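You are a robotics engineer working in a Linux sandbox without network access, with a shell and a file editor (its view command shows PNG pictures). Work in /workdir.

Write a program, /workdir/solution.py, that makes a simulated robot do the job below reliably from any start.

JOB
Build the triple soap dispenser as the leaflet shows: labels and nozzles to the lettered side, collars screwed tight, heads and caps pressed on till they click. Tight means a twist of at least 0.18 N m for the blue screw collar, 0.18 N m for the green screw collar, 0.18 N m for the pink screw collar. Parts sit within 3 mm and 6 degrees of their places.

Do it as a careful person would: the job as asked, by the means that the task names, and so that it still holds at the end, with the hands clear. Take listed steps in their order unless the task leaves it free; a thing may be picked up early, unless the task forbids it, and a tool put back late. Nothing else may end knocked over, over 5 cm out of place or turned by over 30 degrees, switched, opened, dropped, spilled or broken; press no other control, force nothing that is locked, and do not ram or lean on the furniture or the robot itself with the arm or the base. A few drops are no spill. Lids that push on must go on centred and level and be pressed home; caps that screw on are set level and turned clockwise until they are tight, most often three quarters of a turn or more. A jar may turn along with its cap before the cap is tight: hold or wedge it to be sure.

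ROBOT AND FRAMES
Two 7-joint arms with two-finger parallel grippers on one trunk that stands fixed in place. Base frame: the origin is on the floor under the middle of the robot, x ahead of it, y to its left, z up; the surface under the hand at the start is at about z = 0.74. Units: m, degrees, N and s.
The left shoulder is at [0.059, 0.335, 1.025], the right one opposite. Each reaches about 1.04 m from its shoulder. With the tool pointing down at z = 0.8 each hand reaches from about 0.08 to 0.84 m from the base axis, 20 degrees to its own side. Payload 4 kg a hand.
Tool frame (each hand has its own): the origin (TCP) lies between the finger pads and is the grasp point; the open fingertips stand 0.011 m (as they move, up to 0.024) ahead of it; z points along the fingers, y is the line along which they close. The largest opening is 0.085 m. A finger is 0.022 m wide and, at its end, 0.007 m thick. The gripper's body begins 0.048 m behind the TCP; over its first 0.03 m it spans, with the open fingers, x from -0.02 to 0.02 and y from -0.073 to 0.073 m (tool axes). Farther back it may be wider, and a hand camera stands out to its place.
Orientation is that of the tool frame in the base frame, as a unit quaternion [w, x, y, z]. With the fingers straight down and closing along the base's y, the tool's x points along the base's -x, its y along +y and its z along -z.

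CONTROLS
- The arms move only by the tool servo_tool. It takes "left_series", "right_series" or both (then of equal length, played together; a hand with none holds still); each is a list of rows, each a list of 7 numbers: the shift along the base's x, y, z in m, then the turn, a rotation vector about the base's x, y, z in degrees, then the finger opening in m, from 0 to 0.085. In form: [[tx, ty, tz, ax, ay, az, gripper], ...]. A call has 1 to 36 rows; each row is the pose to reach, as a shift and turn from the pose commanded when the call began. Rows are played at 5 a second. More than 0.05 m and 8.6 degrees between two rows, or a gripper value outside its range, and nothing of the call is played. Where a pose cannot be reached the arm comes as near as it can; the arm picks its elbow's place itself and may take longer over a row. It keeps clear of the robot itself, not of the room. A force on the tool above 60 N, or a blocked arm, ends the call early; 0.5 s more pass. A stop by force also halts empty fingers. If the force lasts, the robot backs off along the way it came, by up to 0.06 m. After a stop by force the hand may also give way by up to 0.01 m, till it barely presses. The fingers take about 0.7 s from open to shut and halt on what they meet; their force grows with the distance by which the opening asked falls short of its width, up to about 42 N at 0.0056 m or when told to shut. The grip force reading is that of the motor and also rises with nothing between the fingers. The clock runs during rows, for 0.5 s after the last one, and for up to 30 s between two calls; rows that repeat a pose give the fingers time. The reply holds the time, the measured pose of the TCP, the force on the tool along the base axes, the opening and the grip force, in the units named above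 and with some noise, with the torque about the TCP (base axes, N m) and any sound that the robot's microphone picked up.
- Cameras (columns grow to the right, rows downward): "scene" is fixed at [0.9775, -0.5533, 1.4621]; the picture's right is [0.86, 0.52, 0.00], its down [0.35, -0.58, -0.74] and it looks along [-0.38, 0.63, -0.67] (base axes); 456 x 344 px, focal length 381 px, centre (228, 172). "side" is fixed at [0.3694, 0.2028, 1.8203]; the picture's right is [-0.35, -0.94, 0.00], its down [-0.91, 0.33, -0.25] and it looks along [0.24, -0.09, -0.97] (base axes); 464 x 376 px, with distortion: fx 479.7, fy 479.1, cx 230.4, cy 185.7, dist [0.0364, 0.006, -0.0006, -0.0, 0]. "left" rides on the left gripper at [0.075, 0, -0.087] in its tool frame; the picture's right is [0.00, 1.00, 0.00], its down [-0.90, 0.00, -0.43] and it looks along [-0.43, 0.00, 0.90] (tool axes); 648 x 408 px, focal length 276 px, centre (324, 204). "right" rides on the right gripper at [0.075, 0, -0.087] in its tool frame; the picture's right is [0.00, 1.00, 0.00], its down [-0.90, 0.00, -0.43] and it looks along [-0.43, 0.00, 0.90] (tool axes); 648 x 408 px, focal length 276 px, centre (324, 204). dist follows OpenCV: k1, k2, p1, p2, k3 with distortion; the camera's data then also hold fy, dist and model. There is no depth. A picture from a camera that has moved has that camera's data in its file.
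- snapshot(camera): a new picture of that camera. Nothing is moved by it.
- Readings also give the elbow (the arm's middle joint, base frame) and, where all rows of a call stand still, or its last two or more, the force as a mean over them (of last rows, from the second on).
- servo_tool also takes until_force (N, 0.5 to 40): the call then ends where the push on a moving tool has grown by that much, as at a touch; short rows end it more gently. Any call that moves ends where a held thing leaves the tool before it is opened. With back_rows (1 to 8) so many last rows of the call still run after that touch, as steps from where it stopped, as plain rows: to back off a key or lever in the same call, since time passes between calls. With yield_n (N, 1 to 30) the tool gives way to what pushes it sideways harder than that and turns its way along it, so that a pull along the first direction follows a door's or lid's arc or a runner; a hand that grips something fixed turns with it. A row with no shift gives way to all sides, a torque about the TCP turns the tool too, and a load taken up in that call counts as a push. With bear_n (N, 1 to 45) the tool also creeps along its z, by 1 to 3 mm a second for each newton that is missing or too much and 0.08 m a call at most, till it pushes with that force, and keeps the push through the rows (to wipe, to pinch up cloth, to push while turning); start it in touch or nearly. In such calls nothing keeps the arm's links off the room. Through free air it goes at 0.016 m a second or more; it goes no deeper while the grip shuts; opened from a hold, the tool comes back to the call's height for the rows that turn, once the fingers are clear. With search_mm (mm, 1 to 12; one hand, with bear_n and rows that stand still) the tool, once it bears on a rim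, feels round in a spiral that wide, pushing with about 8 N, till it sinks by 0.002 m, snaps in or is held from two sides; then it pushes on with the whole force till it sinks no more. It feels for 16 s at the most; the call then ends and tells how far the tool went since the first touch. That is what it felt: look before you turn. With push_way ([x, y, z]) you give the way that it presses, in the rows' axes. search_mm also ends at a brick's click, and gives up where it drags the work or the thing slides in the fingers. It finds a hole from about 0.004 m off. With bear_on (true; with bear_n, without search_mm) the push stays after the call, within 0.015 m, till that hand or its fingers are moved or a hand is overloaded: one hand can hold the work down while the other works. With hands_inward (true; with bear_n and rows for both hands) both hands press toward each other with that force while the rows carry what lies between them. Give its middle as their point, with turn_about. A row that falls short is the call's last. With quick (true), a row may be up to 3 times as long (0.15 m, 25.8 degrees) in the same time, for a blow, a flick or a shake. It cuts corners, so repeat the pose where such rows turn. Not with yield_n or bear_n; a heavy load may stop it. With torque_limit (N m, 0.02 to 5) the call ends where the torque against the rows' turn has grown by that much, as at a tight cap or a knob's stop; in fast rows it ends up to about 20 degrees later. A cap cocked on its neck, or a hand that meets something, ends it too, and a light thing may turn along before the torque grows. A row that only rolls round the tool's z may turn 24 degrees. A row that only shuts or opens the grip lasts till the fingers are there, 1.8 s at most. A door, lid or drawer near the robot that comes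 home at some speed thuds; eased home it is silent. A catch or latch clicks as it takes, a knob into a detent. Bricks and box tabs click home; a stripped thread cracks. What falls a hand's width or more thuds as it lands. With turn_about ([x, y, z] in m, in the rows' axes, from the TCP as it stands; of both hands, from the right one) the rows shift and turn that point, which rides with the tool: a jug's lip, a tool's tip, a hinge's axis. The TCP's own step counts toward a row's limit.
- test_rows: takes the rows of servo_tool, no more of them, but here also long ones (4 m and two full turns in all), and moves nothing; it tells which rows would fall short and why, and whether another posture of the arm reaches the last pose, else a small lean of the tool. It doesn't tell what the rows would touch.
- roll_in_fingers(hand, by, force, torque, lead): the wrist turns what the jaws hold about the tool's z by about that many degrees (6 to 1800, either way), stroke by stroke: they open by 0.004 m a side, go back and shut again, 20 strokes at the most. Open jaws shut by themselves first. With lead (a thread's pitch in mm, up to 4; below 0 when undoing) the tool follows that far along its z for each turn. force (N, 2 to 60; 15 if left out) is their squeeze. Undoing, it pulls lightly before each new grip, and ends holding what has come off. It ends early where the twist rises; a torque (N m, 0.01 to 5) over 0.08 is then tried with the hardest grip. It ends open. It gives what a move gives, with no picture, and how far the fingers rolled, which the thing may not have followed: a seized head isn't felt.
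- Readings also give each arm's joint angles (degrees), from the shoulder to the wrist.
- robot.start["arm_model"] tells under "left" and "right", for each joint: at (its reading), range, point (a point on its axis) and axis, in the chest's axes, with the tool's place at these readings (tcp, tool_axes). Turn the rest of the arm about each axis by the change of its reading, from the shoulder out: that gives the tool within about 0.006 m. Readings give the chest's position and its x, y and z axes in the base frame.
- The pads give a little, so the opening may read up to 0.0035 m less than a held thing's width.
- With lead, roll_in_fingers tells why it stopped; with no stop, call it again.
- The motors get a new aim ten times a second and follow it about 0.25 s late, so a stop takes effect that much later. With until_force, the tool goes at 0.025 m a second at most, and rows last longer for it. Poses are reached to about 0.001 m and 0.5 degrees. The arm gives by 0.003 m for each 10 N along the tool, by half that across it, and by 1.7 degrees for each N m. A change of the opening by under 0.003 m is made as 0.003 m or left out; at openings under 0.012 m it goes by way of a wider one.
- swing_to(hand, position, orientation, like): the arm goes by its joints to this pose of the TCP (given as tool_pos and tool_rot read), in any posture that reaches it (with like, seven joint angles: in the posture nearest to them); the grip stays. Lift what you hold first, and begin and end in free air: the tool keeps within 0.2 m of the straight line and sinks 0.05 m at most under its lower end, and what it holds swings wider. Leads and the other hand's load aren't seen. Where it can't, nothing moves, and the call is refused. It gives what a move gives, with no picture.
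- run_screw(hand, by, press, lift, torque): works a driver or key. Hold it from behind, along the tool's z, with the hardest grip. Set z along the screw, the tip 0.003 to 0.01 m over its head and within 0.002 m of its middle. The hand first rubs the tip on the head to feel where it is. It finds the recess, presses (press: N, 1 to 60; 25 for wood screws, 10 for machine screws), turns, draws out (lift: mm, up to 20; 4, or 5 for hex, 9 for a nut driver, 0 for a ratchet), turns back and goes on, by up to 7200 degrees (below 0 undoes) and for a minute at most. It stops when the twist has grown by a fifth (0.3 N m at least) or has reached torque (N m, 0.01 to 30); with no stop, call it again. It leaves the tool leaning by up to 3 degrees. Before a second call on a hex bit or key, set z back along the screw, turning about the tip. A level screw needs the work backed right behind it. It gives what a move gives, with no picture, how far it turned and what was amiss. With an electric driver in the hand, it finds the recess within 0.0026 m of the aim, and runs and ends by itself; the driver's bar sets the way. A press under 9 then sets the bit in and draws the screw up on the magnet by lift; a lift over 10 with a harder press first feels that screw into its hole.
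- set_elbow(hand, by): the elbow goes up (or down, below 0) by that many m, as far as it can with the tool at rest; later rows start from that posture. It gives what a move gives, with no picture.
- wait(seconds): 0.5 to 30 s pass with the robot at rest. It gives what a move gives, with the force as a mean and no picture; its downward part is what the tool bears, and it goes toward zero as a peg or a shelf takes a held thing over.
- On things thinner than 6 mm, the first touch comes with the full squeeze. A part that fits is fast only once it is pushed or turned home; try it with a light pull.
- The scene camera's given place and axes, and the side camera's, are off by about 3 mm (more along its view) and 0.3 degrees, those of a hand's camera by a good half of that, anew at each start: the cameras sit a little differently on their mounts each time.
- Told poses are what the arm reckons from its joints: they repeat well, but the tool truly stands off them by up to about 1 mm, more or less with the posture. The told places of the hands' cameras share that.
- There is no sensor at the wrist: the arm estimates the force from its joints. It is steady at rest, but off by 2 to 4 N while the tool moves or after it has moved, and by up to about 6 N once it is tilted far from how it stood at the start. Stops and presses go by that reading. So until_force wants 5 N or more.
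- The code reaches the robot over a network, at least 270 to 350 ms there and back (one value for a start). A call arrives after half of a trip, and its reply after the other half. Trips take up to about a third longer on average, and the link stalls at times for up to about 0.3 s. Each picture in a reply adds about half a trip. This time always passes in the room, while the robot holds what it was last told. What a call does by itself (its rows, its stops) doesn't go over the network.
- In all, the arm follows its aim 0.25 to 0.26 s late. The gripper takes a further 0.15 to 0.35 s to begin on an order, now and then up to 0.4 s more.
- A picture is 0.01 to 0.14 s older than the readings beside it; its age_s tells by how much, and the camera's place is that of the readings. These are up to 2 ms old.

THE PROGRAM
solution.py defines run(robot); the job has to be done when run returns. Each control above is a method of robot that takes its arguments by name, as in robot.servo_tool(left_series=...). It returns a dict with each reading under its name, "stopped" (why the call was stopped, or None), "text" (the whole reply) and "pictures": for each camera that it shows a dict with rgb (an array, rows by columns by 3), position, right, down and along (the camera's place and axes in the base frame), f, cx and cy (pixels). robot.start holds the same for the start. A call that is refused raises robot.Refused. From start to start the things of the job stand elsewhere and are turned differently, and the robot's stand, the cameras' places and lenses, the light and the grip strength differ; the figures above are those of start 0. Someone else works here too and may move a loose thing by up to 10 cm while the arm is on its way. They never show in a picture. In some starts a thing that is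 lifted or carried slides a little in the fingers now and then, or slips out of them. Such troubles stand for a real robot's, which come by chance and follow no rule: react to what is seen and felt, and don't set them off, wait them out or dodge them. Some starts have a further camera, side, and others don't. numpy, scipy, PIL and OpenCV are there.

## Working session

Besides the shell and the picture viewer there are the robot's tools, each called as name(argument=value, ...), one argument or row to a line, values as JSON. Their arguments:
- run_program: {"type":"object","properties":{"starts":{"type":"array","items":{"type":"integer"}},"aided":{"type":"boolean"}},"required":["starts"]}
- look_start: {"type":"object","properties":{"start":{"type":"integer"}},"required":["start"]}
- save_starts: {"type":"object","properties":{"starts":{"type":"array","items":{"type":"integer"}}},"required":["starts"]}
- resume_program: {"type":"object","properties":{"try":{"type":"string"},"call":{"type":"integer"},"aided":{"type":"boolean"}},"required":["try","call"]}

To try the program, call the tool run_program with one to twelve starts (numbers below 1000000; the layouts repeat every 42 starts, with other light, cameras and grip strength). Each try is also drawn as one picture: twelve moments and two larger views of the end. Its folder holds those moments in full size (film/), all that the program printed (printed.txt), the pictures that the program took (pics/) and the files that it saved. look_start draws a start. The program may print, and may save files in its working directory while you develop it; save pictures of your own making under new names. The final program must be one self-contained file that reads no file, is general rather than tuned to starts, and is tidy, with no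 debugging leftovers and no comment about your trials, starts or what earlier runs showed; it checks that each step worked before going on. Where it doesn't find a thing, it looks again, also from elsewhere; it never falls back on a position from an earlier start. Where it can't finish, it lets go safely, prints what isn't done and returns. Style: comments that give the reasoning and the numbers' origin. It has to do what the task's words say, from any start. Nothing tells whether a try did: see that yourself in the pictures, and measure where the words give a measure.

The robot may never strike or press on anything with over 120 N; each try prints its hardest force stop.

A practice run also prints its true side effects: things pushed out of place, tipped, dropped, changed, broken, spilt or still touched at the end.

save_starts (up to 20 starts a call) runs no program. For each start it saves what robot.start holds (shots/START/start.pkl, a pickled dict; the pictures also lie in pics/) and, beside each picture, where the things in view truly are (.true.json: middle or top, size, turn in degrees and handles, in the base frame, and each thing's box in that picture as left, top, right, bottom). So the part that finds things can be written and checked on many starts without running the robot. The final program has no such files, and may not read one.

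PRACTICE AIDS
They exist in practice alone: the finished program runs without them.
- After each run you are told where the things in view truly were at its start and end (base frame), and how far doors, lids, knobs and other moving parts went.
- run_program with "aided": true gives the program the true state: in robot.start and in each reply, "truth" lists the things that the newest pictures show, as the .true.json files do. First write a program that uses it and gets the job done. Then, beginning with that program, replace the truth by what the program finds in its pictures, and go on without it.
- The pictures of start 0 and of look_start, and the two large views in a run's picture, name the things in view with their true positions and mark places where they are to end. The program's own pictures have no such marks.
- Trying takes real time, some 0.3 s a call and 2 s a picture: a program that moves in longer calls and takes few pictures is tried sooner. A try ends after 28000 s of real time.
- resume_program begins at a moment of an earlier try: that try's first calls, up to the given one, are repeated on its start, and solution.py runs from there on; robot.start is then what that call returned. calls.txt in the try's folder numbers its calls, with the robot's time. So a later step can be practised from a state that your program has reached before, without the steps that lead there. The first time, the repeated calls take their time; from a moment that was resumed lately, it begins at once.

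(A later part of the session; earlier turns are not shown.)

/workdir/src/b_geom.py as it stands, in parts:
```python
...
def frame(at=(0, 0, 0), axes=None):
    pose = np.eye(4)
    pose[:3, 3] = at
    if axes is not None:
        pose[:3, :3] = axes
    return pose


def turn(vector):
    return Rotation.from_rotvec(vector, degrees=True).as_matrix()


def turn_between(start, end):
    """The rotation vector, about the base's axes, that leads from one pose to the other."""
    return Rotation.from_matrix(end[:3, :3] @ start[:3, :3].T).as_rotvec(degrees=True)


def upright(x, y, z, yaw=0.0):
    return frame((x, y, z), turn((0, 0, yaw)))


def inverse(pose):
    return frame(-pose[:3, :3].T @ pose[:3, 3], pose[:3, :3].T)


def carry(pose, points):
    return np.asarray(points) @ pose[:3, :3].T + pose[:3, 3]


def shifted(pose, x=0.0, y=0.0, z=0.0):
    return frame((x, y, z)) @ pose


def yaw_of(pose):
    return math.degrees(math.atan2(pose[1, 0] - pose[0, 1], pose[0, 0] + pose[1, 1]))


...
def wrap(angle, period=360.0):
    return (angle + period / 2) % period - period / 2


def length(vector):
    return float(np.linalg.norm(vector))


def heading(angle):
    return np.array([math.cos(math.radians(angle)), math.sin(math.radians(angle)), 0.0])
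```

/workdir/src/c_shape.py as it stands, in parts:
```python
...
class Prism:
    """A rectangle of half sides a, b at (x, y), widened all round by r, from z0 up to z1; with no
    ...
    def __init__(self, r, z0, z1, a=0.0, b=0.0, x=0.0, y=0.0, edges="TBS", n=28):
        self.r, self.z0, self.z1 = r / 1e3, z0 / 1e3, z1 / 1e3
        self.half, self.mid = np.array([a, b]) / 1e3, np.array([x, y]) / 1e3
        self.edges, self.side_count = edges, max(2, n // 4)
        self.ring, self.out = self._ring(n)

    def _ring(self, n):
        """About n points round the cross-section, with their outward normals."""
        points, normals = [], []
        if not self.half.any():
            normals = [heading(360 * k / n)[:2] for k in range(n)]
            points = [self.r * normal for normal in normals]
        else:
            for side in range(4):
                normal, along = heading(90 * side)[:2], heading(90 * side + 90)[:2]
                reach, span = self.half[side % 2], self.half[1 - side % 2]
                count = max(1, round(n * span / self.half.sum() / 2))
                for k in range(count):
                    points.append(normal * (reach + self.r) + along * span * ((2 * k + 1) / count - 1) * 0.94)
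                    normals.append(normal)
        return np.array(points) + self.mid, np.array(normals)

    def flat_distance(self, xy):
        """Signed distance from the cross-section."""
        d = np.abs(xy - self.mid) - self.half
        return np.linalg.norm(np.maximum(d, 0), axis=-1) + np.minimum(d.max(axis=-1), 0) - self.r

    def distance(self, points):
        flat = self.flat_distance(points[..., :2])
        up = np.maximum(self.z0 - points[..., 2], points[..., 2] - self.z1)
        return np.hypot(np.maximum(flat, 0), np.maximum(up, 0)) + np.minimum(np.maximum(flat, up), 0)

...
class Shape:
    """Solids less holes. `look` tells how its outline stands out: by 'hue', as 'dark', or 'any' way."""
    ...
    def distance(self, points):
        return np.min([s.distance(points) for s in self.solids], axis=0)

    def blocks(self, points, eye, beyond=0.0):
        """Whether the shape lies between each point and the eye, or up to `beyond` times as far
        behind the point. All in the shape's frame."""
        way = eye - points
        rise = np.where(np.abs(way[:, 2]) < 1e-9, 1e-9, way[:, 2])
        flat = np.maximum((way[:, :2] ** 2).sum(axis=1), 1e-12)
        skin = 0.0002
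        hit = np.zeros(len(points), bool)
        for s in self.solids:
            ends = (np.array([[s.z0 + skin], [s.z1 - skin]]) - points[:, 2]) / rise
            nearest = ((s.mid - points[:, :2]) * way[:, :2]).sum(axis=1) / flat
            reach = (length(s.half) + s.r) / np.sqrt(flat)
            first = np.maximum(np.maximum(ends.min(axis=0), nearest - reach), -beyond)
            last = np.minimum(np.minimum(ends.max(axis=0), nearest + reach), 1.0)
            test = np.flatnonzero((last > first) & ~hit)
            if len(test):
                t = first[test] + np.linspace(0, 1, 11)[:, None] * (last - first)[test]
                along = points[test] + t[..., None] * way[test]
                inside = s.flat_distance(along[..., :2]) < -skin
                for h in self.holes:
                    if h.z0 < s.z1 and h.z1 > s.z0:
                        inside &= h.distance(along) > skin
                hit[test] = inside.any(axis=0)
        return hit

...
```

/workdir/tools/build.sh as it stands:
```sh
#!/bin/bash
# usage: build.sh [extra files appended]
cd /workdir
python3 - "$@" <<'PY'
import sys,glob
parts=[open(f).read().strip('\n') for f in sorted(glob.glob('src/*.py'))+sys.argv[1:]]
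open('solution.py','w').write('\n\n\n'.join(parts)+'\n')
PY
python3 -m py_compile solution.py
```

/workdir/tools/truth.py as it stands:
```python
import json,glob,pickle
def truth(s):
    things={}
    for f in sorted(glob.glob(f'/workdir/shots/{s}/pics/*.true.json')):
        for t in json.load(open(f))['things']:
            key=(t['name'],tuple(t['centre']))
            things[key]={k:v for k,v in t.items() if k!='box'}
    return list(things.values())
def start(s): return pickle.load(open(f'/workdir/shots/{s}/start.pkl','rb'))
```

View /workdir/view/a.png

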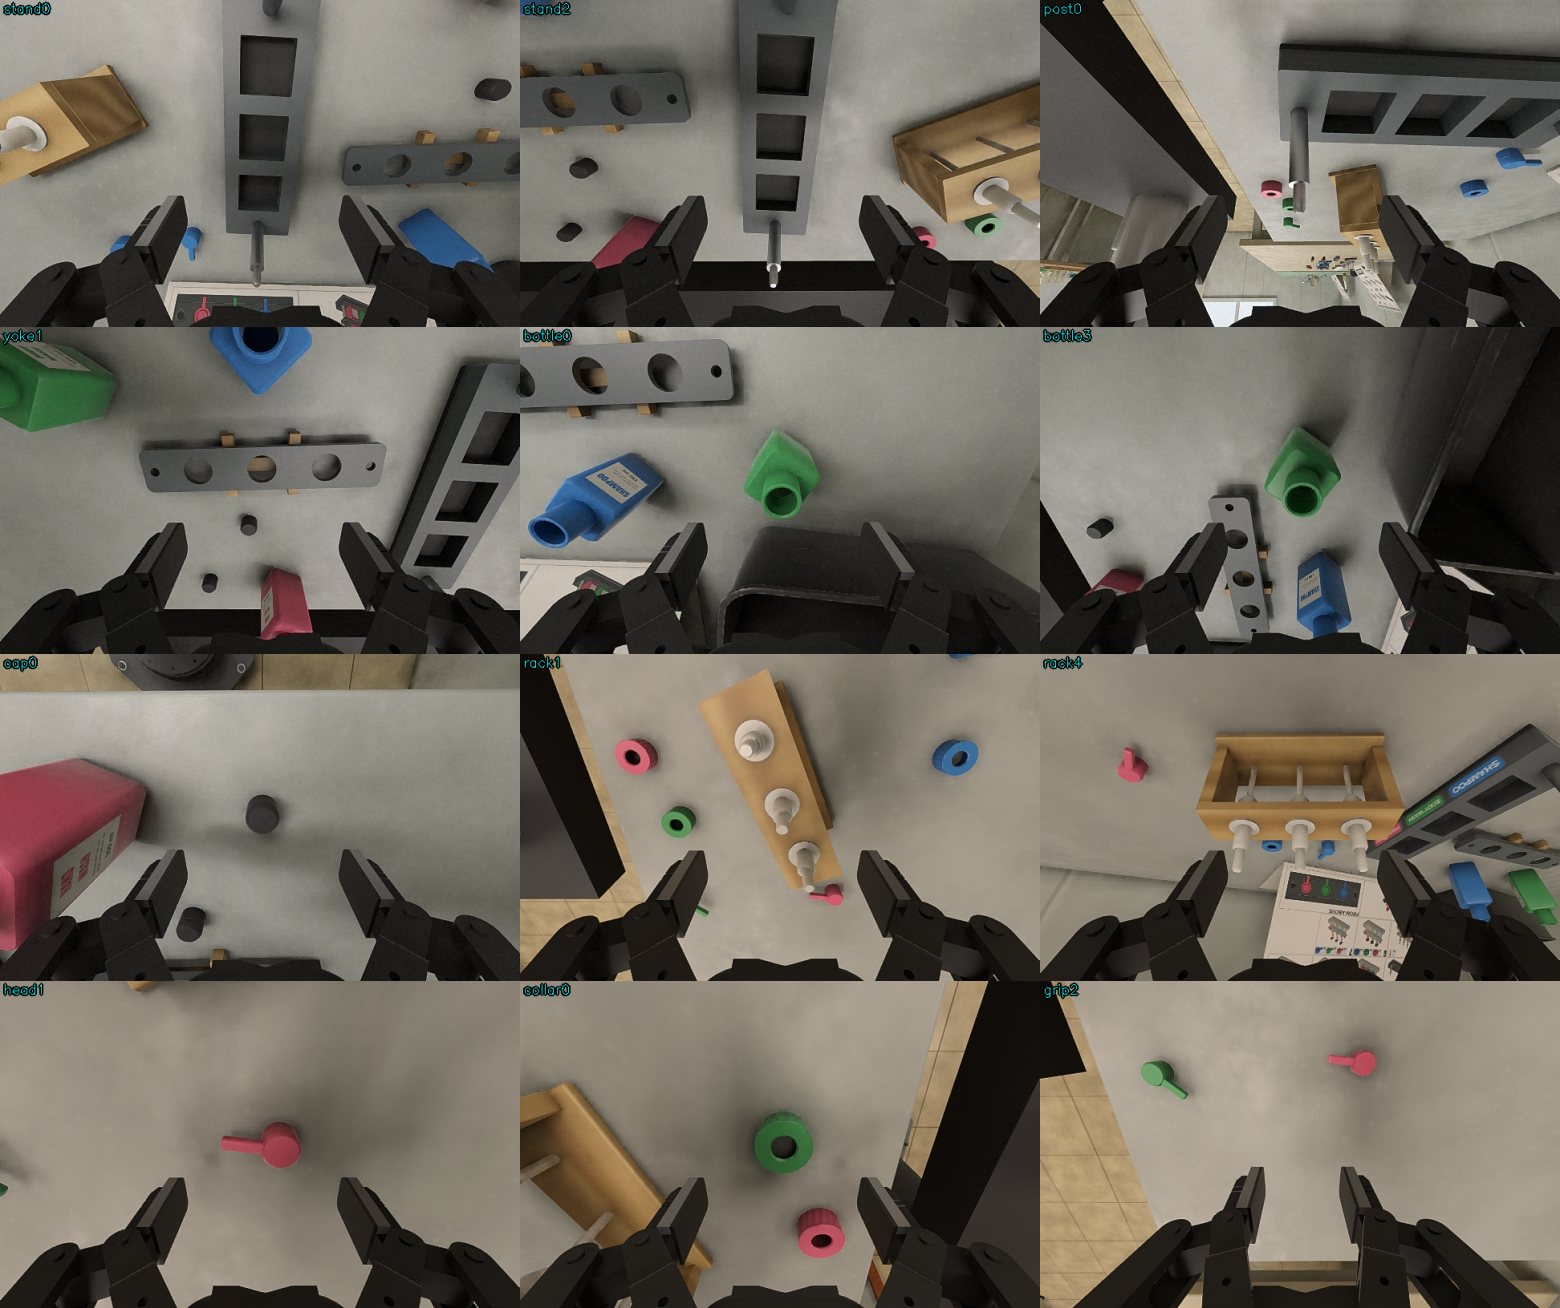

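```bash
cd /workdir && cat > src/d_parts.py <<'EOF'
# ------------------------------------------------------------------------------------------------
# The parts. Sizes were measured by fitting these shapes to close pictures. A part's frame has its
# origin under its axis; labels and nozzles face its -y, and blue is at the stand's -x.
# ------------------------------------------------------------------------------------------------

TABLE = 0.74
COLOURS = ("blue", "green", "pink")
POCKETS = (-68, 0, 68)      # mm along the stand, in the order of COLOURS
POSTS = (-114, 114)
SLOTS = (-50, 0, 50)        # mm along the rack that holds the inserts


class Kind:
    """A shape and how to hold it: the `width` between the pads, how `low` on it the fingertips may
    go, and how far behind the tips its axis passes (`bite`), all in mm. It looks the same again
    after `period` degrees (0: round). With `flats`, the pads must lie on those faces, given as
    the tool's yaw and the place along x."""

    def __init__(self, shape, width=0.0, low=0.0, bite=0.0, period=0, flats=None):
        self.shape, self.period, self.flats = shape, period, flats
        self.width, self.low, self.bite = width / 1e3, low / 1e3, bite / 1e3
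        self.cloud = shape.surface()


STAND = Kind(Shape(
    [Prism(3, 0, 29.7, 127, 37, edges="t", n=60)]
    + [Prism(7, 29.7, 93.5, x=x, edges="Ts", n=12) for x in POSTS]
    + [Prism(4, 93.5, 113, x=x, edges="s", n=12) for x in POSTS],
    [Prism(0, 8, 29.71, 24.7, 24.7, x=x, edges="tb", n=24) for x in POCKETS]),
    width=18.5, low=12, bite=10, period=360, flats=[(yaw, x) for yaw in (90, 270) for x in (-34, 34)])
BOTTLE = Kind(Shape(
    [Prism(4.5, 0, 84, 19.2, 19.2), Prism(14, 84, 112.5, edges="TS")],
    [Prism(10.7, 60, 112.51, edges="t")], "hue"),
    width=28, low=88, bite=12, period=360)
YOKE = Kind(Shape(
    [Prism(6, 0, 8, 121, 18, edges="TB", n=60)],
    [Prism(15.3, -0.01, 8.01, x=x, edges="t", n=20) for x in POCKETS]
    + [Prism(4.8, -0.01, 8.01, x=x, edges="t", n=12) for x in POSTS], "dark"),
    width=48, low=-2, bite=6, period=180, flats=[(yaw, x) for yaw in (0, 180) for x in (0, -68, 68)])
CAP = Kind(Shape([Prism(10.4, 0, 15.5), Prism(8.6, 15.5, 19, edges="T")], look="dark"),
           width=20.8, low=4, bite=7)
INSERT = Kind(Shape(
    [Prism(2.8, 0, 55, edges=""), Prism(8.5, 55, 78, edges=""), Prism(13.4, 78, 80, edges="t", n=24),
     Prism(6.8, 80, 103, edges="ts", n=16), Prism(3.3, 103, 120, edges="ts", n=12)]),
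    width=13.6, low=83, bite=9)
COLLAR = Kind(Shape([Prism(17.3, 0, 17.5)], [Prism(7.5, -0.01, 17.51, edges="t", n=20)], "hue"),
              width=34.6, low=5, bite=6)
HEAD = Kind(Shape(
    [Prism(11.9, 0, 16.6), Prism(10.7, 16.6, 20, edges="T"),
     Prism(0.5, 13, 17.5, 3.4, 13.5, y=-22, edges="TB", n=24)], look="hue"),
    width=23.8, low=4, bite=7, period=360)
RACK = Kind(Shape(
    [Prism(0.5, 82, 90, 84.5, 24.5, edges="tb", n=40), Prism(0.5, 0, 7, 84.5, 34.5, edges="TB", n=40)]
    + [Prism(0.5, 7, 82, 4, 24.5, x=x, edges="") for x in (-80, 80)]), period=180)
TRESTLE = Kind(Shape([Prism(0.5, 0, 14, 5, 36, x=x, edges="") for x in (-34, 34)]), period=180)


class Part:
    def __init__(self, name, kind, pose=None, colour=None):
        self.name, self.kind, self.pose, self.colour = name, kind, pose, colour

    @property
    def cloud(self):
        return carry(self.pose, self.kind.cloud)
EOF
python3 - <<'EOF'
s=open('/workdir/src/c_shape.py').read()
s=s.replace('''    def blocks(self, points, eye, beyond=0.0):''','''    def surface(self, spacing=0.005):
        """Points all over the tops and walls, to keep the gripper away from."""
        points = []
        for s in self.solids:
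            rim = s.ring_of(math.ceil((8 * s.half.sum() + 2 * math.pi * s.r) / spacing) + 4)[0]
            for z in np.linspace(s.z0, s.z1, math.ceil((s.z1 - s.z0) / spacing) + 1):
                points.append(np.column_stack([rim, np.full(len(rim), z)]))
            x, y = (np.arange(-size, size, spacing) + spacing / 2 for size in s.half + s.r)
            top = np.stack(np.meshgrid(x + s.mid[0], y + s.mid[1], s.z1), axis=-1).reshape(-1, 3)
            points.append(top[s.flat_distance(top[:, :2]) < 0])
        points = np.concatenate(points)
        for h in self.holes:
            points = points[h.distance(points) > 0]
        return points

    def blocks(self, points, eye, beyond=0.0):''')
s=s.replace('self._ring(n)','self.ring_of(n)').replace('def _ring(self, n)','def ring_of(self, n)')
open('/workdir/src/c_shape.py','w').write(s)
EOF
cat > src/g_arm.py <<'EOF'
# ------------------------------------------------------------------------------------------------
# The arms
# ------------------------------------------------------------------------------------------------

OPEN = 0.085
WRIST_BEHIND = 0.3095   # wrist centre behind the TCP, from arm_model
REACH = (0.29, 0.715)   # shoulder to wrist with the elbow bent by 135 and by 26 degrees (limits: 145, 2)
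ROLL = (10.0, 310.0)    # see Arm.roll; the last joint's +-175 degrees less room for the elbow's swing
POINT_DOWN = np.diag([-1.0, 1.0, -1.0])


class Blocked(Exception):
    """A move did not get where it was sent."""


def tool_pose(at, yaw, tilt=0.0):
    """Fingers down, closing along a level line. The camera looks toward `yaw`, and `tilt` swings
    the fingertips that way too."""
    return frame(at, turn((0, 0, yaw)) @ turn((0, -tilt, 0)) @ POINT_DOWN)


def tool_yaw(pose):
    return math.degrees(math.atan2(-pose[0, 1], pose[1, 1]))


class Arm:
    def __init__(self, robot, side, readings):
        self.robot, self.side, self.readings = robot, side, readings
        self.sign = 1.0 if side == "left" else -1.0
        self.shoulder = np.add(robot.start["arm_model"][side]["point"][1], robot.start["chest position"])
        self.aim = self.pose            # the commanded pose, from which all rows count
        self.opening = OPEN             # the commanded opening
        self.load = None                # the part in the fingers
        self.grip = None                # its pose in the tool frame

    @property
    def pose(self):
        w, x, y, z = self.readings[self.side + "_tool_rot"]
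        return frame(self.readings[self.side + "_tool_pos"], Rotation.from_quat([x, y, z, w]).as_matrix())

    @property
    def width(self):
        return self.readings[self.side + "_grip_width"]

    @property
    def force(self):
        return np.array(self.readings[self.side + "_wrist_force"])

    def wrist(self, pose):
        return pose[:3, 3] - WRIST_BEHIND * pose[:3, 2]

    def bearing(self, point):
        return math.degrees(math.atan2(point[1] - self.shoulder[1], point[0] - self.shoulder[0]))

    def roll(self, pose, near=160.0):
        """How far the tool is turned away from looking straight out from the shoulder, which is
        where the last joint has its dead sector: each arm can only turn one way round from there."""
        return near + wrap(self.sign * (tool_yaw(pose) - self.bearing(self.wrist(pose))) - near)

    def stretch(self, pose):
        return length(self.wrist(pose) - self.shoulder)

    def reaches(self, pose):
        return REACH[0] <= self.stretch(pose) <= REACH[1] and ROLL[0] <= self.roll(pose) <= ROLL[1]

    def within_reach(self, pose):
        """The pose, moved level toward or away from the shoulder as far as the elbow needs."""
        arm = self.wrist(pose) - self.shoulder
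        wanted = np.clip(length(arm), *REACH)
        flat = math.sqrt(max(wanted ** 2 - arm[2] ** 2, 0.01))
        return shifted(pose, *(arm[:2] * (flat / length(arm[:2]) - 1)))

    def path(self, goals, step=0.04):
        """Poses along straight lines from the present aim, turning the way round that the last
        joint allows. That joint reads about 160 less the roll."""
        poses, start = [], self.aim
        roll = self.roll(start, 160 - self.readings[self.side + "_joint angles"][6])
        for goal in goals:
            spin = wrap(tool_yaw(goal) - tool_yaw(start))
            swing = wrap(self.bearing(self.wrist(goal)) - self.bearing(self.wrist(start)))
            if abs(spin - swing) > 15:
                spin += 360 * round((self.sign * (self.roll(goal) - roll) + swing - spin) / 360)
            rest = turn_between(start, upright(0, 0, 0, -spin) @ goal)
            shift = goal[:3, 3] - start[:3, 3]
            count = max(1, math.ceil(length(shift) / step), math.ceil((abs(spin) + length(rest)) / 8))
            for t in np.arange(1, count) / count:
                pose = frame(start[:3, 3] + t * shift, turn((0, 0, t * spin)) @ turn(t * rest) @ start[:3, :3])
                poses.append(self.within_reach(pose) if abs(spin) > 15 else pose)
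            poses.append(goal)
            start, roll = goal, roll + self.sign * (spin - swing)
        return [pose for last, goal in zip([self.aim] + poses, poses) for pose in self._split(last, goal)]

    @staticmethod
    def _split(start, goal):
        """Keeps a row under its limit of 0.05 m."""
        count = math.ceil(length(goal[:3, 3] - start[:3, 3]) / 0.048)
        return [frame(start[:3, 3] + t * (goal[:3, 3] - start[:3, 3]), turn(t * turn_between(start, goal)) @ start[:3, :3])
                for t in np.arange(1, count) / count] + [goal]

    def rows(self, poses):
        return [[*map(float, pose[:3, 3] - self.aim[:3, 3]), *map(float, turn_between(self.aim, pose)),
                 float(self.opening)] for pose in poses]

    def call(self, control, **arguments):
        reply = getattr(self.robot, control)(**arguments)
        self.readings.update(reply)
        return reply

    def play(self, poses, **options):
        """Runs the poses as rows; gives the reason for a stop, or None."""
        for first in range(0, len(poses), 20):      # 20 rows of 8 degrees stay short of half a turn
            part = poses[first:first + 20]
            reply = self.call("servo_tool", **{self.side + "_series": self.rows(part)}, **options)
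            off = length(self.pose[:3, 3] - part[-1][:3, 3]) > 0.006 or length(turn_between(self.pose, part[-1])) > 3
            if reply["stopped"] or off or "bear_n" in options:
                self.aim = self.pose
                return reply["stopped"] or (None if "bear_n" in options else "fell short")
            self.aim = part[-1]
        return None

    def move(self, *goals, step=0.04, rest=0):
        """Through free air, by way of each goal; `rest` more rows let the arm settle."""
        poses = self.path(goals, step)
        stopped = self.play(poses + poses[-1:] * rest)
        if stopped:
            raise Blocked(stopped)

    def set_fingers(self, opening):
        self.opening = float(np.clip(opening, 0, OPEN))
        self.play([self.aim])
EOF
cat > src/h_plan.py <<'EOF'
# ------------------------------------------------------------------------------------------------
# Choosing grips
# ------------------------------------------------------------------------------------------------

def fingertips(opening):
    """How far ahead of the TCP the tips stand: the fingers swing forward as they close."""
    return float(np.interp(opening, (0.02, 0.045, 0.06, 0.072, 0.085), (0.024, 0.022, 0.019, 0.016, 0.011)))


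def gripper_boxes(opening):
    """One half (y > 0) of the gripper as boxes, by low and high corner in the tool frame. Sizes are
    from its description and from pictures that one hand took of the other."""
    w, tip = opening * 500, fingertips(opening) * 1e3
    return np.array([
        [(-11, w, tip - 6), (11, w + 7, tip)],                          # fingertip
        [(-11, w, tip - 44), (11, w + 14, tip - 6)],                    # pad
        [(-18, w, -100), (18, w + 32, tip - 43)],                       # linkage
        [(-18, w, -100), (18, (w + 32 + 70) / 2, -35)],
        [(-20, 0, -100), (20, max(70, w + 32), -48)],                   # palm
        [(-56, 0, -125), (100, 45, -78)],                               # camera and its bracket
        [(-56, 0, -380), (80, 55, -125)]]) / 1e3                        # wrist


def clearance(tool, opening, cloud):
    """The gripper's least distance from the points, and its body's from the table."""
    boxes = gripper_boxes(opening)
    points = carry(inverse(tool), cloud)
    points[:, 1] = np.abs(points[:, 1])
    gaps = np.maximum(np.maximum(boxes[:, :1] - points, points - boxes[:, 1:]), 0)
    lowest = tool[2, 3] + (boxes[2:] * tool[2, :3]).min(axis=1).sum(axis=1).min()
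    return min(math.sqrt((gaps ** 2).sum(axis=2).min(initial=1.0)), lowest - TABLE)


def tool_on(kind, yaw, tilt, along=0.0):
    """The tool's pose in the frame of a part that it holds."""
    height = kind.low + kind.bite * math.cos(math.radians(tilt)) + 0.011 * abs(math.sin(math.radians(tilt)))
    return tool_pose((along / 1e3, 0, height), yaw, tilt) @ frame((0, 0, kind.bite - fingertips(kind.width)))


def nearby(cloud, point, radius):
    return cloud[np.hypot(*(cloud[:, :2] - point[:2]).T) < radius]


class Plan:
    """One way to carry a part: the arm, its hold (the tool in the part's frame), the part's pose at
    the far end, and how wide the fingers may open on the way in."""

    def __init__(self, cost, arm, hold, goal, opening):
        self.cost, self.arm, self.hold, self.goal, self.opening = cost, arm, hold, goal, opening


def pose_cost(arm, tool, lift, opening, cloud, least):
    """What speaks against holding the tool there and `lift` above; infinite if it cannot be done."""
    top = shifted(tool, z=lift)
    if not (arm.reaches(tool) and arm.reaches(top)):
        return math.inf
    room = clearance(tool, opening, cloud)
    if room < least:
        return math.inf
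    inward = -tool[:3, 2] @ heading(arm.bearing(tool[:3, 3]))       # the wrist bends up to 117 degrees only
    return (4 * max(0.0, 1 - room / 0.02) ** 2 + max(0.0, arm.stretch(top) - 0.69) / 0.015
            + max(0.0, 0.36 - arm.stretch(tool)) / 0.04 + 6 * max(0.0, inward))


def plans(arms, part, goal, others, carry_z, tilts=(0, 15, -15, 30, -30, 45, -45)):
    """All ways to take the part from where it is to the goal in one grip, the best first. `others`
    is the cloud of all else; the part's foot travels at carry_z."""
    kind, found = part.kind, []
    holds = kind.flats or [(yaw, 0) for yaw in range(0, 360, 15)]
    turns = range(0, 360, kind.period or 15)
    here, there = nearby(others, part.pose[:3, 3], 0.3), nearby(others, goal[:3, 3], 0.3)
    own = kind.cloud
    for arm, tilt in itertools.product(arms, tilts):
        setting = {}
        for yaw, along in holds:
            hold = tool_on(kind, yaw, tilt, along)
            if clearance(hold + frame((0, 0, 1)) - np.eye(4), kind.width + 0.008, own + (0, 0, 1)) < 0.0015:
                continue
            taking, opening = min((pose_cost(arm, part.pose @ hold, carry_z - part.pose[2, 3], kind.width + spare, here, 0.003)
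                                   + extra, kind.width + spare) for spare, extra in ((0.024, 0.0), (0.012, 1.0)))
            if taking == math.inf:
                continue
            for spin in turns:
                end, key = goal @ upright(0, 0, 0, spin), ((yaw + spin) % 360, along * math.cos(math.radians(spin)))
                if key not in setting:
                    setting[key] = pose_cost(arm, end @ hold, carry_z - end[2, 3], kind.width + 0.008, there, 0.0015)
                cost = (taking + setting[key] + (tilt / 20) ** 2 + abs(along) / 40
                        + abs(arm.roll(part.pose @ hold) - arm.roll(end @ hold)) / 300)
                if cost < math.inf:
                    found.append(Plan(cost, arm, hold, end, opening))
    return sorted(found, key=lambda plan: plan.cost)
EOF
cat > dev/truthworld.py <<'EOF'
def parts_from_truth(things):
    P={}
    caps=ins=0
    for t in things:
        n=t['name']; c=t['centre']; z=t['foot_top_z'][0]
        pose=upright(c[0],c[1],z,t['yaw'])
        col=n.split()[0] if n.split()[0] in COLOURS else None
        if 'stand' in n: P['stand']=Part('stand',STAND,pose)
        elif 'bottle' in n: P[col+' bottle']=Part(col+' bottle',BOTTLE,pose,col)
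        elif 'yoke' in n: P['yoke']=Part('yoke',YOKE,pose); P['trestle']=Part('trestle',TRESTLE,upright(c[0],c[1],TABLE,t['yaw']))
        elif 'lock' in n: P[f'cap{caps}']=Part(f'cap{caps}',CAP,pose); caps+=1
        elif 'insert' in n: P[f'insert{ins}']=Part(f'insert{ins}',INSERT,pose); ins+=1
        elif 'collar' in n: P[col+' collar']=Part(col+' collar',COLLAR,pose,col)
        elif 'head' in n: P[col+' head']=Part(col+' head',HEAD,pose@frame((0,0.012,0)),col)
    I=[P[f'insert{k}'].pose[:3,3] for k in range(ins)]
    if len(I)==3:
        m=np.mean(I,0); d=max(I,key=lambda p:length(p-m))-m
        P['rack']=Part('rack',RACK,upright(m[0],m[1],TABLE,math.degrees(math.atan2(d[1],d[0]))))
    return P
def goals_for(P):
    S=P['stand'].pose; G=[]
    for c,x in zip(COLOURS,POCKETS): G.append((c+' bottle',S@frame((x/1e3,0,.008))))
    G.append(('yoke',S@frame((0,0,.0935))))
    for k,x in enumerate(POSTS): G.append((f'cap{k}',S@frame((x/1e3,0,.1015))))
    for k,x in enumerate(POCKETS): G.append((f'insert{k}',S@frame((x/1e3,0,.0425))))
    for c,x in zip(COLOURS,POCKETS): G.append((c+' collar',S@frame((x/1e3,0,.107))))
    for c,x in zip(COLOURS,POCKETS): G.append((c+' head',S@frame((x/1e3,0,.152))))
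    return G
EOF
cat > tools/planall.py <<'EOF'
import sys,time; sys.path.insert(0,'/workdir/tools')
from truth import *
import glob
for f in sorted(glob.glob('/workdir/src/*.py'))+['/workdir/dev/truthworld.py']: exec(open(f).read())
class R: pass
for s in map(int,sys.argv[1:]):
    r=R(); r.start=start(s); arms=[Arm(r,k,r.start) for k in('left','right')]
    P=parts_from_truth(truth(s)); out=[]; t0=time.time()
    for n,g in goals_for(P):
        if n not in P: out.append('missing'); continue
        p=P[n]; others=np.concatenate([q.cloud for q in P.values() if q is not p])
        L=plans(arms,p,g,others,others[:,2].max()+.015)
        if L:
            b=L[0]; tilt=round(math.degrees(math.acos(-b.hold[2,2]))); out.append(f'{b.arm.side[0]}{tilt}:{b.cost:.1f}'); p.pose=b.goal
        else: out.append('--'+n); p.pose=g
    print(s,' '.join(out),round(time.time()-t0),flush=True)
EOF
python3 tools/planall.py 1 2 3 8 9 10
```

```text
1 r15:1.2 l0:0.2 l0:0.1 l0:2.6 r0:2.4 l0:2.4 r0:4.1 r0:4.1 r0:4.1 r0:1.6 r0:1.6 r0:1.6 l0:0.6 r0:1.3 r15:1.1 33
2 l0:0.1 r0:0.5 r0:0.1 l0:2.6 l0:2.4 l0:2.4 r0:4.1 r0:4.1 r0:4.1 r0:1.6 r0:1.6 l15:2.4 l0:1.5 r0:0.7 r0:0.9 32
3 r0:0.0 l0:0.7 l0:0.5 l0:2.7 l0:2.4 l0:2.4 r0:4.1 r15:4.6 r15:4.6 r0:1.6 r0:1.8 r15:2.2 r0:0.9 r0:1.0 r15:5.4 29Traceback (most recent call last):
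  File "/workdir/tools/planall.py", line 14, in <module>
    b=L[0]; tilt=round(math.degrees(math.acos(-b.hold[2,2]))); out.append(f'{b.arm.side[0]}{tilt}:{b.cost:.1f}'); p.pose=b.goal
                                    ~~~~~~~~~^^^^^^^^^^^^^^
ValueError: math domain error
```

```bash
cd /workdir && python3 - <<'EOF'
s=open('src/h_plan.py').read()
s=s.replace('''    points[:, 1] = np.abs(points[:, 1])
    gaps =''','''    points[:, 1] = np.abs(points[:, 1])
    x, y, z = points.T
    points = points[(y < 0.1) & (z < 0.045) & (np.abs(x) < np.where(z < -0.055, 0.12, 0.04))]   # the rest is 2 cm off
    gaps =''')
s=s.replace('''min(initial=1.0)), lowest''','''min(initial=0.02 ** 2)), lowest''')
s=s.replace('''    """The gripper's least distance from the points, and its body's from the table."""''','''    """The gripper's least distance from the points, and its body's from the table, up to 2 cm."""''')
s=s.replace('''def nearby(cloud, point, radius):
    return cloud[np.hypot(*(cloud[:, :2] - point[:2]).T) < radius]''','''def nearby(cloud, point):
    """The points that a gripper at this point could come near: within a cone that opens upward."""
    rise = cloud[:, 2] - point[2]
    return cloud[(rise > -0.022) & (np.hypot(*(cloud[:, :2] - point[:2]).T) < 0.15 + rise)]''')
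s=s.replace('''    here, there = nearby(others, part.pose[:3, 3], 0.3), nearby(others, goal[:3, 3], 0.3)
    own = kind.cloud
    for arm, tilt in itertools.product(arms, tilts):
        setting = {}
''','''    here, there = (nearby(others, carry(pose, (0, 0, kind.low))) for pose in (part.pose, goal))
    for tilt, arm in itertools.product(tilts, arms):
        if len(found) > 20 and (tilt / 20) ** 2 > min(plan.cost for plan in found) - 1:
            break
        setting = {}
''')
s=s.replace('''            if clearance(hold + frame((0, 0, 1)) - np.eye(4), kind.width + 0.008, own + (0, 0, 1)) < 0.0015:
                continue
''','''            if not arm.reaches(part.pose @ hold) or clearance(part.pose @ hold, kind.width + 0.008, part.cloud) < 0.0015:
                continue
''')
open('src/h_plan.py','w').write(s)
s=open('tools/planall.py').read()
s=s.replace('math.acos(-b.hold[2,2])','math.acos(min(1,-b.hold[2,2]))')
open('tools/planall.py','w').write(s)
EOF
export OMP_NUM_THREADS=1 OPENBLAS_NUM_THREADS=1; (python3 tools/planall.py $(seq 0 20) > /tmp/a.txt &  python3 tools/planall.py $(seq 21 41) > /tmp/b.txt; wait); cat /tmp/a.txt /tmp/b.txt
```

```text
0 l0:0.3 l0:0.5 l15:1.5 l0:2.6 l15:3.0 l15:2.9 r30:6.4 r15:6.2 r15:4.6 l0:1.6 r15:2.2 r15:2.2 l0:1.0 r15:1.1 r15:1.4 1
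1 r15:1.3 l0:0.2 l0:0.1 l0:2.6 r0:2.4 l0:2.4 r0:4.1 r0:4.1 r0:4.1 r0:1.6 r0:1.6 r0:1.6 l0:0.6 r0:1.3 r15:1.1 1
2 l0:0.1 r0:0.5 r0:0.1 l0:2.6 l0:2.4 l0:2.4 r0:4.1 r0:4.1 r0:4.1 r0:1.6 r0:1.6 l15:2.4 l0:1.5 r0:0.7 r0:0.9 1
3 r0:0.0 l0:0.7 l0:0.5 l0:2.7 l0:2.4 l0:2.4 r0:4.1 r15:4.6 r15:4.6 r0:1.6 r0:1.8 r15:2.2 r0:0.9 r0:1.0 r15:5.4 2
4 l15:0.9 l15:1.0 --pink bottle l0:2.7 l0:2.4 r0:2.4 r15:4.6 r15:4.6 r0:4.1 l0:1.6 r30:3.9 r30:3.9 r0:2.3 r15:1.3 r0:0.6 4
5 l15:1.0 l0:0.1 l0:0.1 l0:2.6 l0:2.4 l0:2.6 l15:4.6 r15:4.6 r15:4.6 r15:2.2 l0:1.6 l0:1.6 r15:1.9 --green head l0:0.8 2
6 l15:0.8 l0:0.4 l0:0.4 l0:2.7 l15:2.9 l0:2.4 r15:4.6 r15:4.6 r0:4.1 r15:2.2 r0:1.6 r0:1.6 r15:1.4 r0:0.9 r0:1.0 2
7 r30:2.7 l0:0.8 r30:2.4 l0:2.5 r0:2.4 l0:2.4 r0:4.1 r15:4.6 r15:4.6 r0:1.6 r15:2.2 --pink collar r0:0.9 --green head l0:1.8 2
8 l0:0.4 l0:0.5 r0:0.3 l0:2.7 l0:2.4 r0:2.4 r0:4.1 r0:4.1 r0:4.1 l0:1.6 r0:1.6 r0:1.6 r0:0.8 r0:0.7 l0:1.1 2
9 r0:0.3 l0:0.1 r0:0.2 l0:2.6 l0:2.4 l15:2.9 r0:4.1 r0:4.1 r0:4.1 r0:1.7 r0:1.7 r0:2.5 r0:1.0 r0:0.8 r0:0.6 2
10 l0:0.0 l0:0.1 l0:0.4 l0:2.6 r0:2.5 r0:2.4 r0:4.1 r0:4.1 r0:4.1 r0:1.6 r0:1.6 r0:1.6 r0:2.8 r0:0.8 r0:0.6 2
11 r0:0.2 l0:0.2 l0:0.3 l0:2.5 r15:3.6 r0:2.4 r0:4.1 r0:4.1 r0:4.1 r0:1.8 r0:1.8 r0:2.8 r0:1.1 r0:1.2 r15:2.5 2
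12 l0:0.5 r0:0.1 r0:0.5 r15:3.1 l0:2.4 l0:2.4 r0:4.2 r0:4.1 r0:4.1 l0:1.6 l0:1.6 l15:2.2 r0:0.7 r0:0.8 r0:1.1 2
13 l15:1.5 l15:1.9 l30:4.0 l0:2.6 l0:2.4 l15:2.9 r15:4.6 r15:4.6 r30:6.3 r0:1.6 r15:2.2 l15:2.1 l0:0.6 r15:2.7 l45:7.5 2
14 l15:1.7 l15:2.8 l15:0.9 l15:4.9 l15:2.9 l15:2.9 l30:6.3 l45:9.2 l45:9.2 --blue collar l30:3.9 l15:2.2 --blue head l15:1.6 l15:1.2 2
15 l0:0.1 l15:0.8 l15:0.9 l0:2.6 l0:2.4 l15:2.9 r15:4.6 r15:4.6 r15:4.6 l15:3.9 r15:2.2 r0:2.0 l0:0.7 l0:1.2 r0:1.6 1
16 l15:0.7 l0:0.2 r0:0.5 l0:2.6 l15:2.9 l0:2.4 r15:4.6 r15:4.6 r15:4.6 l15:2.2 r0:1.6 r30:3.9 r15:2.4 r0:0.8 l0:1.1 1
17 l30:5.6 l15:0.7 r0:0.4 l15:3.2 r15:2.9 l0:2.6 r0:4.1 r15:4.6 r15:4.6 r0:1.6 r15:2.2 r30:3.9 r0:0.8 r15:2.9 --pink head 1
18 l15:1.0 l15:1.0 l15:1.9 l0:2.5 r15:2.8 l0:2.4 r15:4.6 r30:6.3 r30:6.5 l15:2.2 r15:3.1 l0:1.6 l15:1.6 r15:2.6 l30:2.9 1
19 l30:2.5 l15:1.4 l30:2.8 l15:3.3 l0:2.4 r0:2.4 r0:4.1 r0:4.1 r0:4.4 r30:4.1 r0:1.6 r30:4.2 r0:1.2 r0:1.1 r15:1.5 3
20 l15:1.4 l0:0.2 r0:0.1 l0:2.5 l0:2.4 r0:2.4 r0:4.1 r0:4.1 r0:4.1 r15:2.1 r0:1.6 r15:2.2 r0:1.2 r0:0.8 r0:1.4 2
21 l15:2.2 l15:0.6 r30:2.6 l15:3.2 l15:2.9 l15:3.4 r15:4.6 r15:4.6 r15:4.6 r15:3.4 r15:2.2 r0:1.8 r15:1.2 r15:1.3 r30:4.9 1
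22 l0:0.2 l0:1.2 r0:0.4 l0:2.8 r15:2.9 l0:2.4 r15:4.6 r0:4.1 r0:4.1 r0:1.8 r0:1.6 l0:1.6 r0:0.7 r0:1.1 r0:2.2 2
23 l0:0.2 l0:0.5 l0:0.5 l0:2.6 r15:2.9 r15:2.8 l0:4.1 r0:4.1 r0:4.1 l0:1.6 --green collar l0:1.6 l0:0.9 l0:0.6 r0:0.7 2
24 r15:0.6 r15:1.1 r30:3.4 r15:3.0 r15:2.9 r30:4.6 r15:4.6 r15:4.6 r15:4.6 r15:2.1 r0:1.6 r0:1.7 r15:2.0 r0:0.8 r0:1.1 1
25 l0:0.3 l0:0.1 l0:0.3 l0:2.5 l15:2.9 l0:2.4 r15:4.6 r0:4.1 r0:4.1 r0:1.8 l15:2.2 r0:1.6 r0:2.4 r15:3.0 r0:0.9 3
26 l0:0.1 l0:0.5 l0:0.4 l0:2.5 l0:2.8 r0:2.4 r15:4.6 r0:4.1 r0:4.1 l0:1.6 r0:1.6 l0:1.6 l0:0.8 r0:1.1 l0:1.0 2
27 r0:0.1 l15:1.1 r0:0.1 r0:3.0 r0:2.4 r0:2.5 r0:4.1 r0:4.1 r0:4.1 r0:1.9 r0:1.6 l0:1.6 l30:2.8 l15:1.4 l0:0.9 2
28 l0:0.4 l0:0.3 l0:0.0 l0:2.6 l0:2.4 l0:2.4 r0:4.1 r0:4.1 r0:4.1 r0:1.6 l15:2.2 l0:1.6 r0:0.8 r15:3.9 r0:0.6 1
29 l30:2.7 l15:1.3 l15:1.3 l15:4.0 r15:2.8 l15:3.2 r0:4.2 r15:4.6 r30:6.3 r30:3.9 r15:2.3 r30:5.6 r0:0.9 l15:1.2 r30:3.5 1
30 l0:0.5 l0:0.4 l0:0.3 l0:2.7 l15:2.8 l0:2.7 r15:4.6 r15:4.6 r15:4.6 l15:2.2 l45:8.2 l0:1.6 l0:1.0 r0:1.0 r0:1.0 1
31 l0:0.6 l0:0.2 l15:2.8 l0:2.6 l0:2.4 l15:2.9 r0:4.1 r0:4.1 r0:4.1 l0:1.6 r0:1.6 r0:1.8 r15:3.0 l0:1.2 l0:1.1 1
32 l0:0.2 l0:0.4 r0:0.1 l0:3.0 l0:2.4 r15:2.8 r15:4.6 r15:4.6 r0:4.1 l0:1.7 l15:2.1 r0:1.6 l0:0.7 r0:0.6 l0:0.7 2
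33 l30:3.4 l30:3.2 r30:2.7 r30:6.6 r0:2.4 r30:4.5 r15:5.6 r15:4.8 r15:4.9 r0:1.6 r15:2.8 r15:2.2 r0:0.7 r0:0.6 r15:2.6 2
34 l0:0.7 l15:1.6 l15:0.9 l0:2.6 l0:2.4 r0:2.4 r15:4.6 r15:4.6 r15:4.6 r15:2.2 r0:1.6 r15:2.2 l0:1.1 r0:1.1 r0:1.7 2
35 l0:0.1 l0:0.5 r15:0.8 l0:3.0 l0:2.4 l15:4.8 r0:4.3 r0:4.1 r0:4.1 r0:1.6 r0:1.6 r0:1.6 r0:1.2 r0:0.7 r0:1.0 3
36 l0:0.1 l15:0.6 r30:2.6 l0:2.6 l0:2.4 l15:2.9 r15:4.6 r15:4.6 r0:4.1 r15:2.2 r0:1.6 r15:2.4 r15:1.9 r0:0.9 r0:1.2 2
37 l0:0.6 l0:0.0 r0:0.4 l0:2.7 r0:2.4 r0:2.4 r0:4.1 r0:4.1 r0:4.1 r0:1.6 l15:2.2 l0:1.6 r0:1.3 r15:3.1 r0:0.7 2
38 l15:1.1 l0:0.6 l0:0.0 l0:2.7 r15:3.0 l0:2.4 r0:4.1 r0:4.1 r0:4.1 r0:1.6 r0:1.6 l0:1.6 l0:1.4 r0:1.0 r0:0.6 2
39 r0:0.1 l15:1.0 r0:0.2 l0:2.6 l15:3.0 l0:2.4 r0:4.1 r0:4.1 r0:4.1 r0:1.7 r0:1.6 r0:1.7 r0:2.5 r15:1.2 r0:0.7 1
40 l15:1.0 l0:0.5 r0:1.5 l0:2.9 l0:2.4 l0:2.4 r0:4.1 r0:4.1 r0:4.1 r0:1.6 r0:1.6 r0:1.6 r0:1.1 r0:0.7 l0:1.2 2
41 r0:0.0 l15:1.4 r0:0.1 r15:3.1 r0:2.4 r0:2.4 r0:4.1 r0:4.1 r0:4.1 r0:1.6 l15:2.2 r0:1.8 r15:3.1 r0:1.0 r0:1.0 2
```

```bash
cd /workdir && cat > /tmp/q.py <<'EOF'
import sys,time; sys.path.insert(0,'/workdir/tools')
from truth import *
import glob
for f in sorted(glob.glob('/workdir/src/*.py'))+['/workdir/dev/truthworld.py']: exec(open(f).read())
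out=[]
for s in range(42):
    P=parts_from_truth(truth(s)); S=P['stand'].pose
    d=[min(np.hypot(*(carry(S,(x/1e3,0,0))[:2]-[.06,y])) for y in(.335,-.335)) for x in POCKETS]
    out.append((round(max(d),3),s,np.round(S[:2,3],2).tolist(),round(yaw_of(S))))
for o in sorted(out)[::-1][:24]: print(o)
EOF
python3 /tmp/q.py
```

```text
(np.float64(0.717), 14, [0.74, 0.17], 91)
(np.float64(0.716), 29, [0.67, 0.0], 44)
(np.float64(0.707), 33, [0.67, -0.16], 18)
(np.float64(0.694), 24, [0.67, -0.12], -117)
(np.float64(0.688), 6, [0.6, 0.02], 163)
(np.float64(0.682), 21, [0.66, -0.01], -90)
(np.float64(0.677), 18, [0.67, 0.1], 83)
(np.float64(0.673), 13, [0.62, 0.08], 13)
(np.float64(0.656), 15, [0.64, 0.03], -85)
(np.float64(0.65), 0, [0.64, 0.11], -89)
(np.float64(0.646), 36, [0.62, -0.01], -97)
(np.float64(0.641), 34, [0.62, -0.02], -93)
(np.float64(0.637), 7, [0.61, 0.02], 90)
(np.float64(0.636), 4, [0.61, -0.01], -86)
(np.float64(0.625), 30, [0.53, 0.04], -26)
(np.float64(0.624), 19, [0.6, -0.09], -35)
(np.float64(0.601), 41, [0.57, -0.18], -175)
(np.float64(0.598), 16, [0.57, 0.04], -88)
(np.float64(0.593), 26, [0.54, 0.05], -149)
(np.float64(0.59), 5, [0.56, 0.11], -82)
(np.float64(0.586), 27, [0.57, -0.08], 121)
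(np.float64(0.586), 3, [0.53, 0.1], -2)
(np.float64(0.581), 32, [0.54, 0.09], -83)
(np.float64(0.572), 20, [0.54, -0.04], -91)
```

```bash
cd /workdir && cat > dev/phys_lib.py <<'EOF'
import pickle
class T:
    def __init__(s,robot):
        s.robot=robot; s.rd=dict(robot.start)
        if 'arm_model' not in robot.start: print('NO ARM MODEL',list(robot.start))
        s.arms=[Arm(robot,k,s.rd) for k in('left','right')]
        for a in s.arms: a.opening=min(OPEN,a.width)
        s.n=0
    def truth(s):
        th={}
        for c in('scene','side'):
            try: r=s.robot.snapshot(camera=c)
            except s.robot.Refused: continue
            for t in r['truth']: th[(t['name'],tuple(t['centre']))]=t
        return list(th.values())
    def snap(s,a,name):
        r=s.robot.snapshot(camera=a.side); p=dict(r['pictures'][a.side]); p.update(tool=a.pose,side=a.side,width=a.width,truth=r.get('truth'))
        pickle.dump(p,open(f'{name}.pkl','wb')); return r.get('truth')
    def rep(s,a,tag):
        r=s.rd; print(f"  {tag}: t={r['time_s']} p={r[a.side+'_tool_pos']} F={r[a.side+'_wrist_force']} M={r[a.side+'_torque']} w={a.width} g={r[a.side+'_grip_force']} stop={r.get('stopped')} snd={r.get('sound')}")
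    def park(s,a):
        g=tool_pose((0.30,a.sign*0.42,1.08),0); g=tool_pose((0.30,a.sign*0.42,1.08),a.bearing(g[:3,3])+a.sign*a.roll(a.pose).__round__())
        if a.roll(g)<10 or a.roll(g)>310: g=tool_pose((0.30,a.sign*0.42,1.08),a.bearing(g[:3,3])+a.sign*20)
        if length(a.aim[:3,3]-g[:3,3])>.03: a.move(g)
    def pick(s,P,n,goal,tilts=(0,15,-15,30,-30,45,-45)):
        p=P[n]; others=np.concatenate([q.cloud for q in P.values() if q is not p]); cz=others[:,2].max()+.015
        pl=plans(s.arms,p,goal,others,cz,tilts)[0]; a=pl.arm
        print(n,a.side,'cost',round(pl.cost,1),'tilt',round(math.degrees(math.acos(min(1,-pl.hold[2,2])))),'roll',round(a.roll(p.pose@pl.hold)),round(a.roll(pl.goal@pl.hold)))
        for o in s.arms:
            if o is not a: s.park(o)
        g=p.pose@pl.hold; up=shifted(g,z=cz-p.pose[2,3]); a.opening=pl.opening
        a.move(up,rest=1); s.snap(a,n+'_0')
        a.move(shifted(g,z=.03),rest=1); s.snap(a,n+'_1')
        a.move(g,step=.015,rest=1); a.set_fingers(0); s.rep(a,'grip')
        grip=inverse(a.pose)@p.pose
        a.move(up,step=.03,rest=1); s.snap(a,n+'_2')
        e=pl.goal@inverse(grip); a.move(shifted(e,z=cz-pl.goal[2,3]),rest=1); s.snap(a,n+'_3')
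        return a,e,pl,cz
    def fine(s,a,g):
        a.move(g,step=.01,rest=1)
        print('   err',np.round((a.pose[:3,3]-g[:3,3])*1e3,1),np.round(turn_between(g,a.pose),2))
    def touch(s,a,g,f=8,**o):
        st=a.play(a.path([g],.004),until_force=f,**o); return st
    def show(s,th,key):
        for t in th or []:
            if key in t['name']: print('   truth',t['name'],t['centre'],t['yaw'],t['tilt'],t['foot_top_z'],{k:v for k,v in t.items() if k not in('name','centre','yaw','tilt','foot_top_z','size','box')})
EOF
cat > dev/phys1.py <<'EOF'
def run(robot):
    s=T(robot); P=parts_from_truth(robot.start['truth']); G=goals_for(P)
    a=s.arms[0]
    r=robot.test_rows(left_series=[[0.1,0,-0.1,0,0,40,.085],[0.6,0,-0.1,0,0,40,.085],[0,0,0,0,0,-60,.085]])
    print({k:v for k,v in r.items() if k!='truth'})
    r=robot.test_rows(left_series=[[0.1,0,-0.1,0,0,40,.085]])
    print({k:v for k,v in r.items() if k!='truth'})
    for n,goal in G[:6]:
        a,e,pl,cz=s.pick(P,n,goal)
        depth={BOTTLE:.022,YOKE:.027,CAP:.012}[P[n].kind]
        s.fine(a,shifted(e,z=depth+.006)); s.snap(a,n+'_4')
        st=s.touch(a,shifted(e,z=-.004)); s.rep(a,'touch'); print('   dz',round((a.pose[2,3]-e[2,3])*1e3,1))
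        if a.pose[2,3]-e[2,3]>.003 or P[n].kind is CAP:
            a.play([a.aim]*3,bear_n=30 if P[n].kind is CAP else 10,search_mm=4,push_way=[0,0,-1]); s.rep(a,'search'); print('   dz',round((a.pose[2,3]-e[2,3])*1e3,1),s.rd['text'][-420:])
        a.set_fingers(P[n].kind.width+.01); s.rep(a,'open')
        a.move(shifted(e,z=.05),step=.02,rest=1); s.show(s.snap(a,n+'_5'),n[:4] if n[:3]!='cap' else 'cap'); print('   goal',np.round(pl.goal[:3,3],4),round(yaw_of(pl.goal)))
        a.move(shifted(e,z=cz-pl.goal[2,3])); P[n].pose=pl.goal
EOF
tools/build.sh dev/truthworld.py dev/phys_lib.py dev/phys1.py
```

```text
(no output)
```

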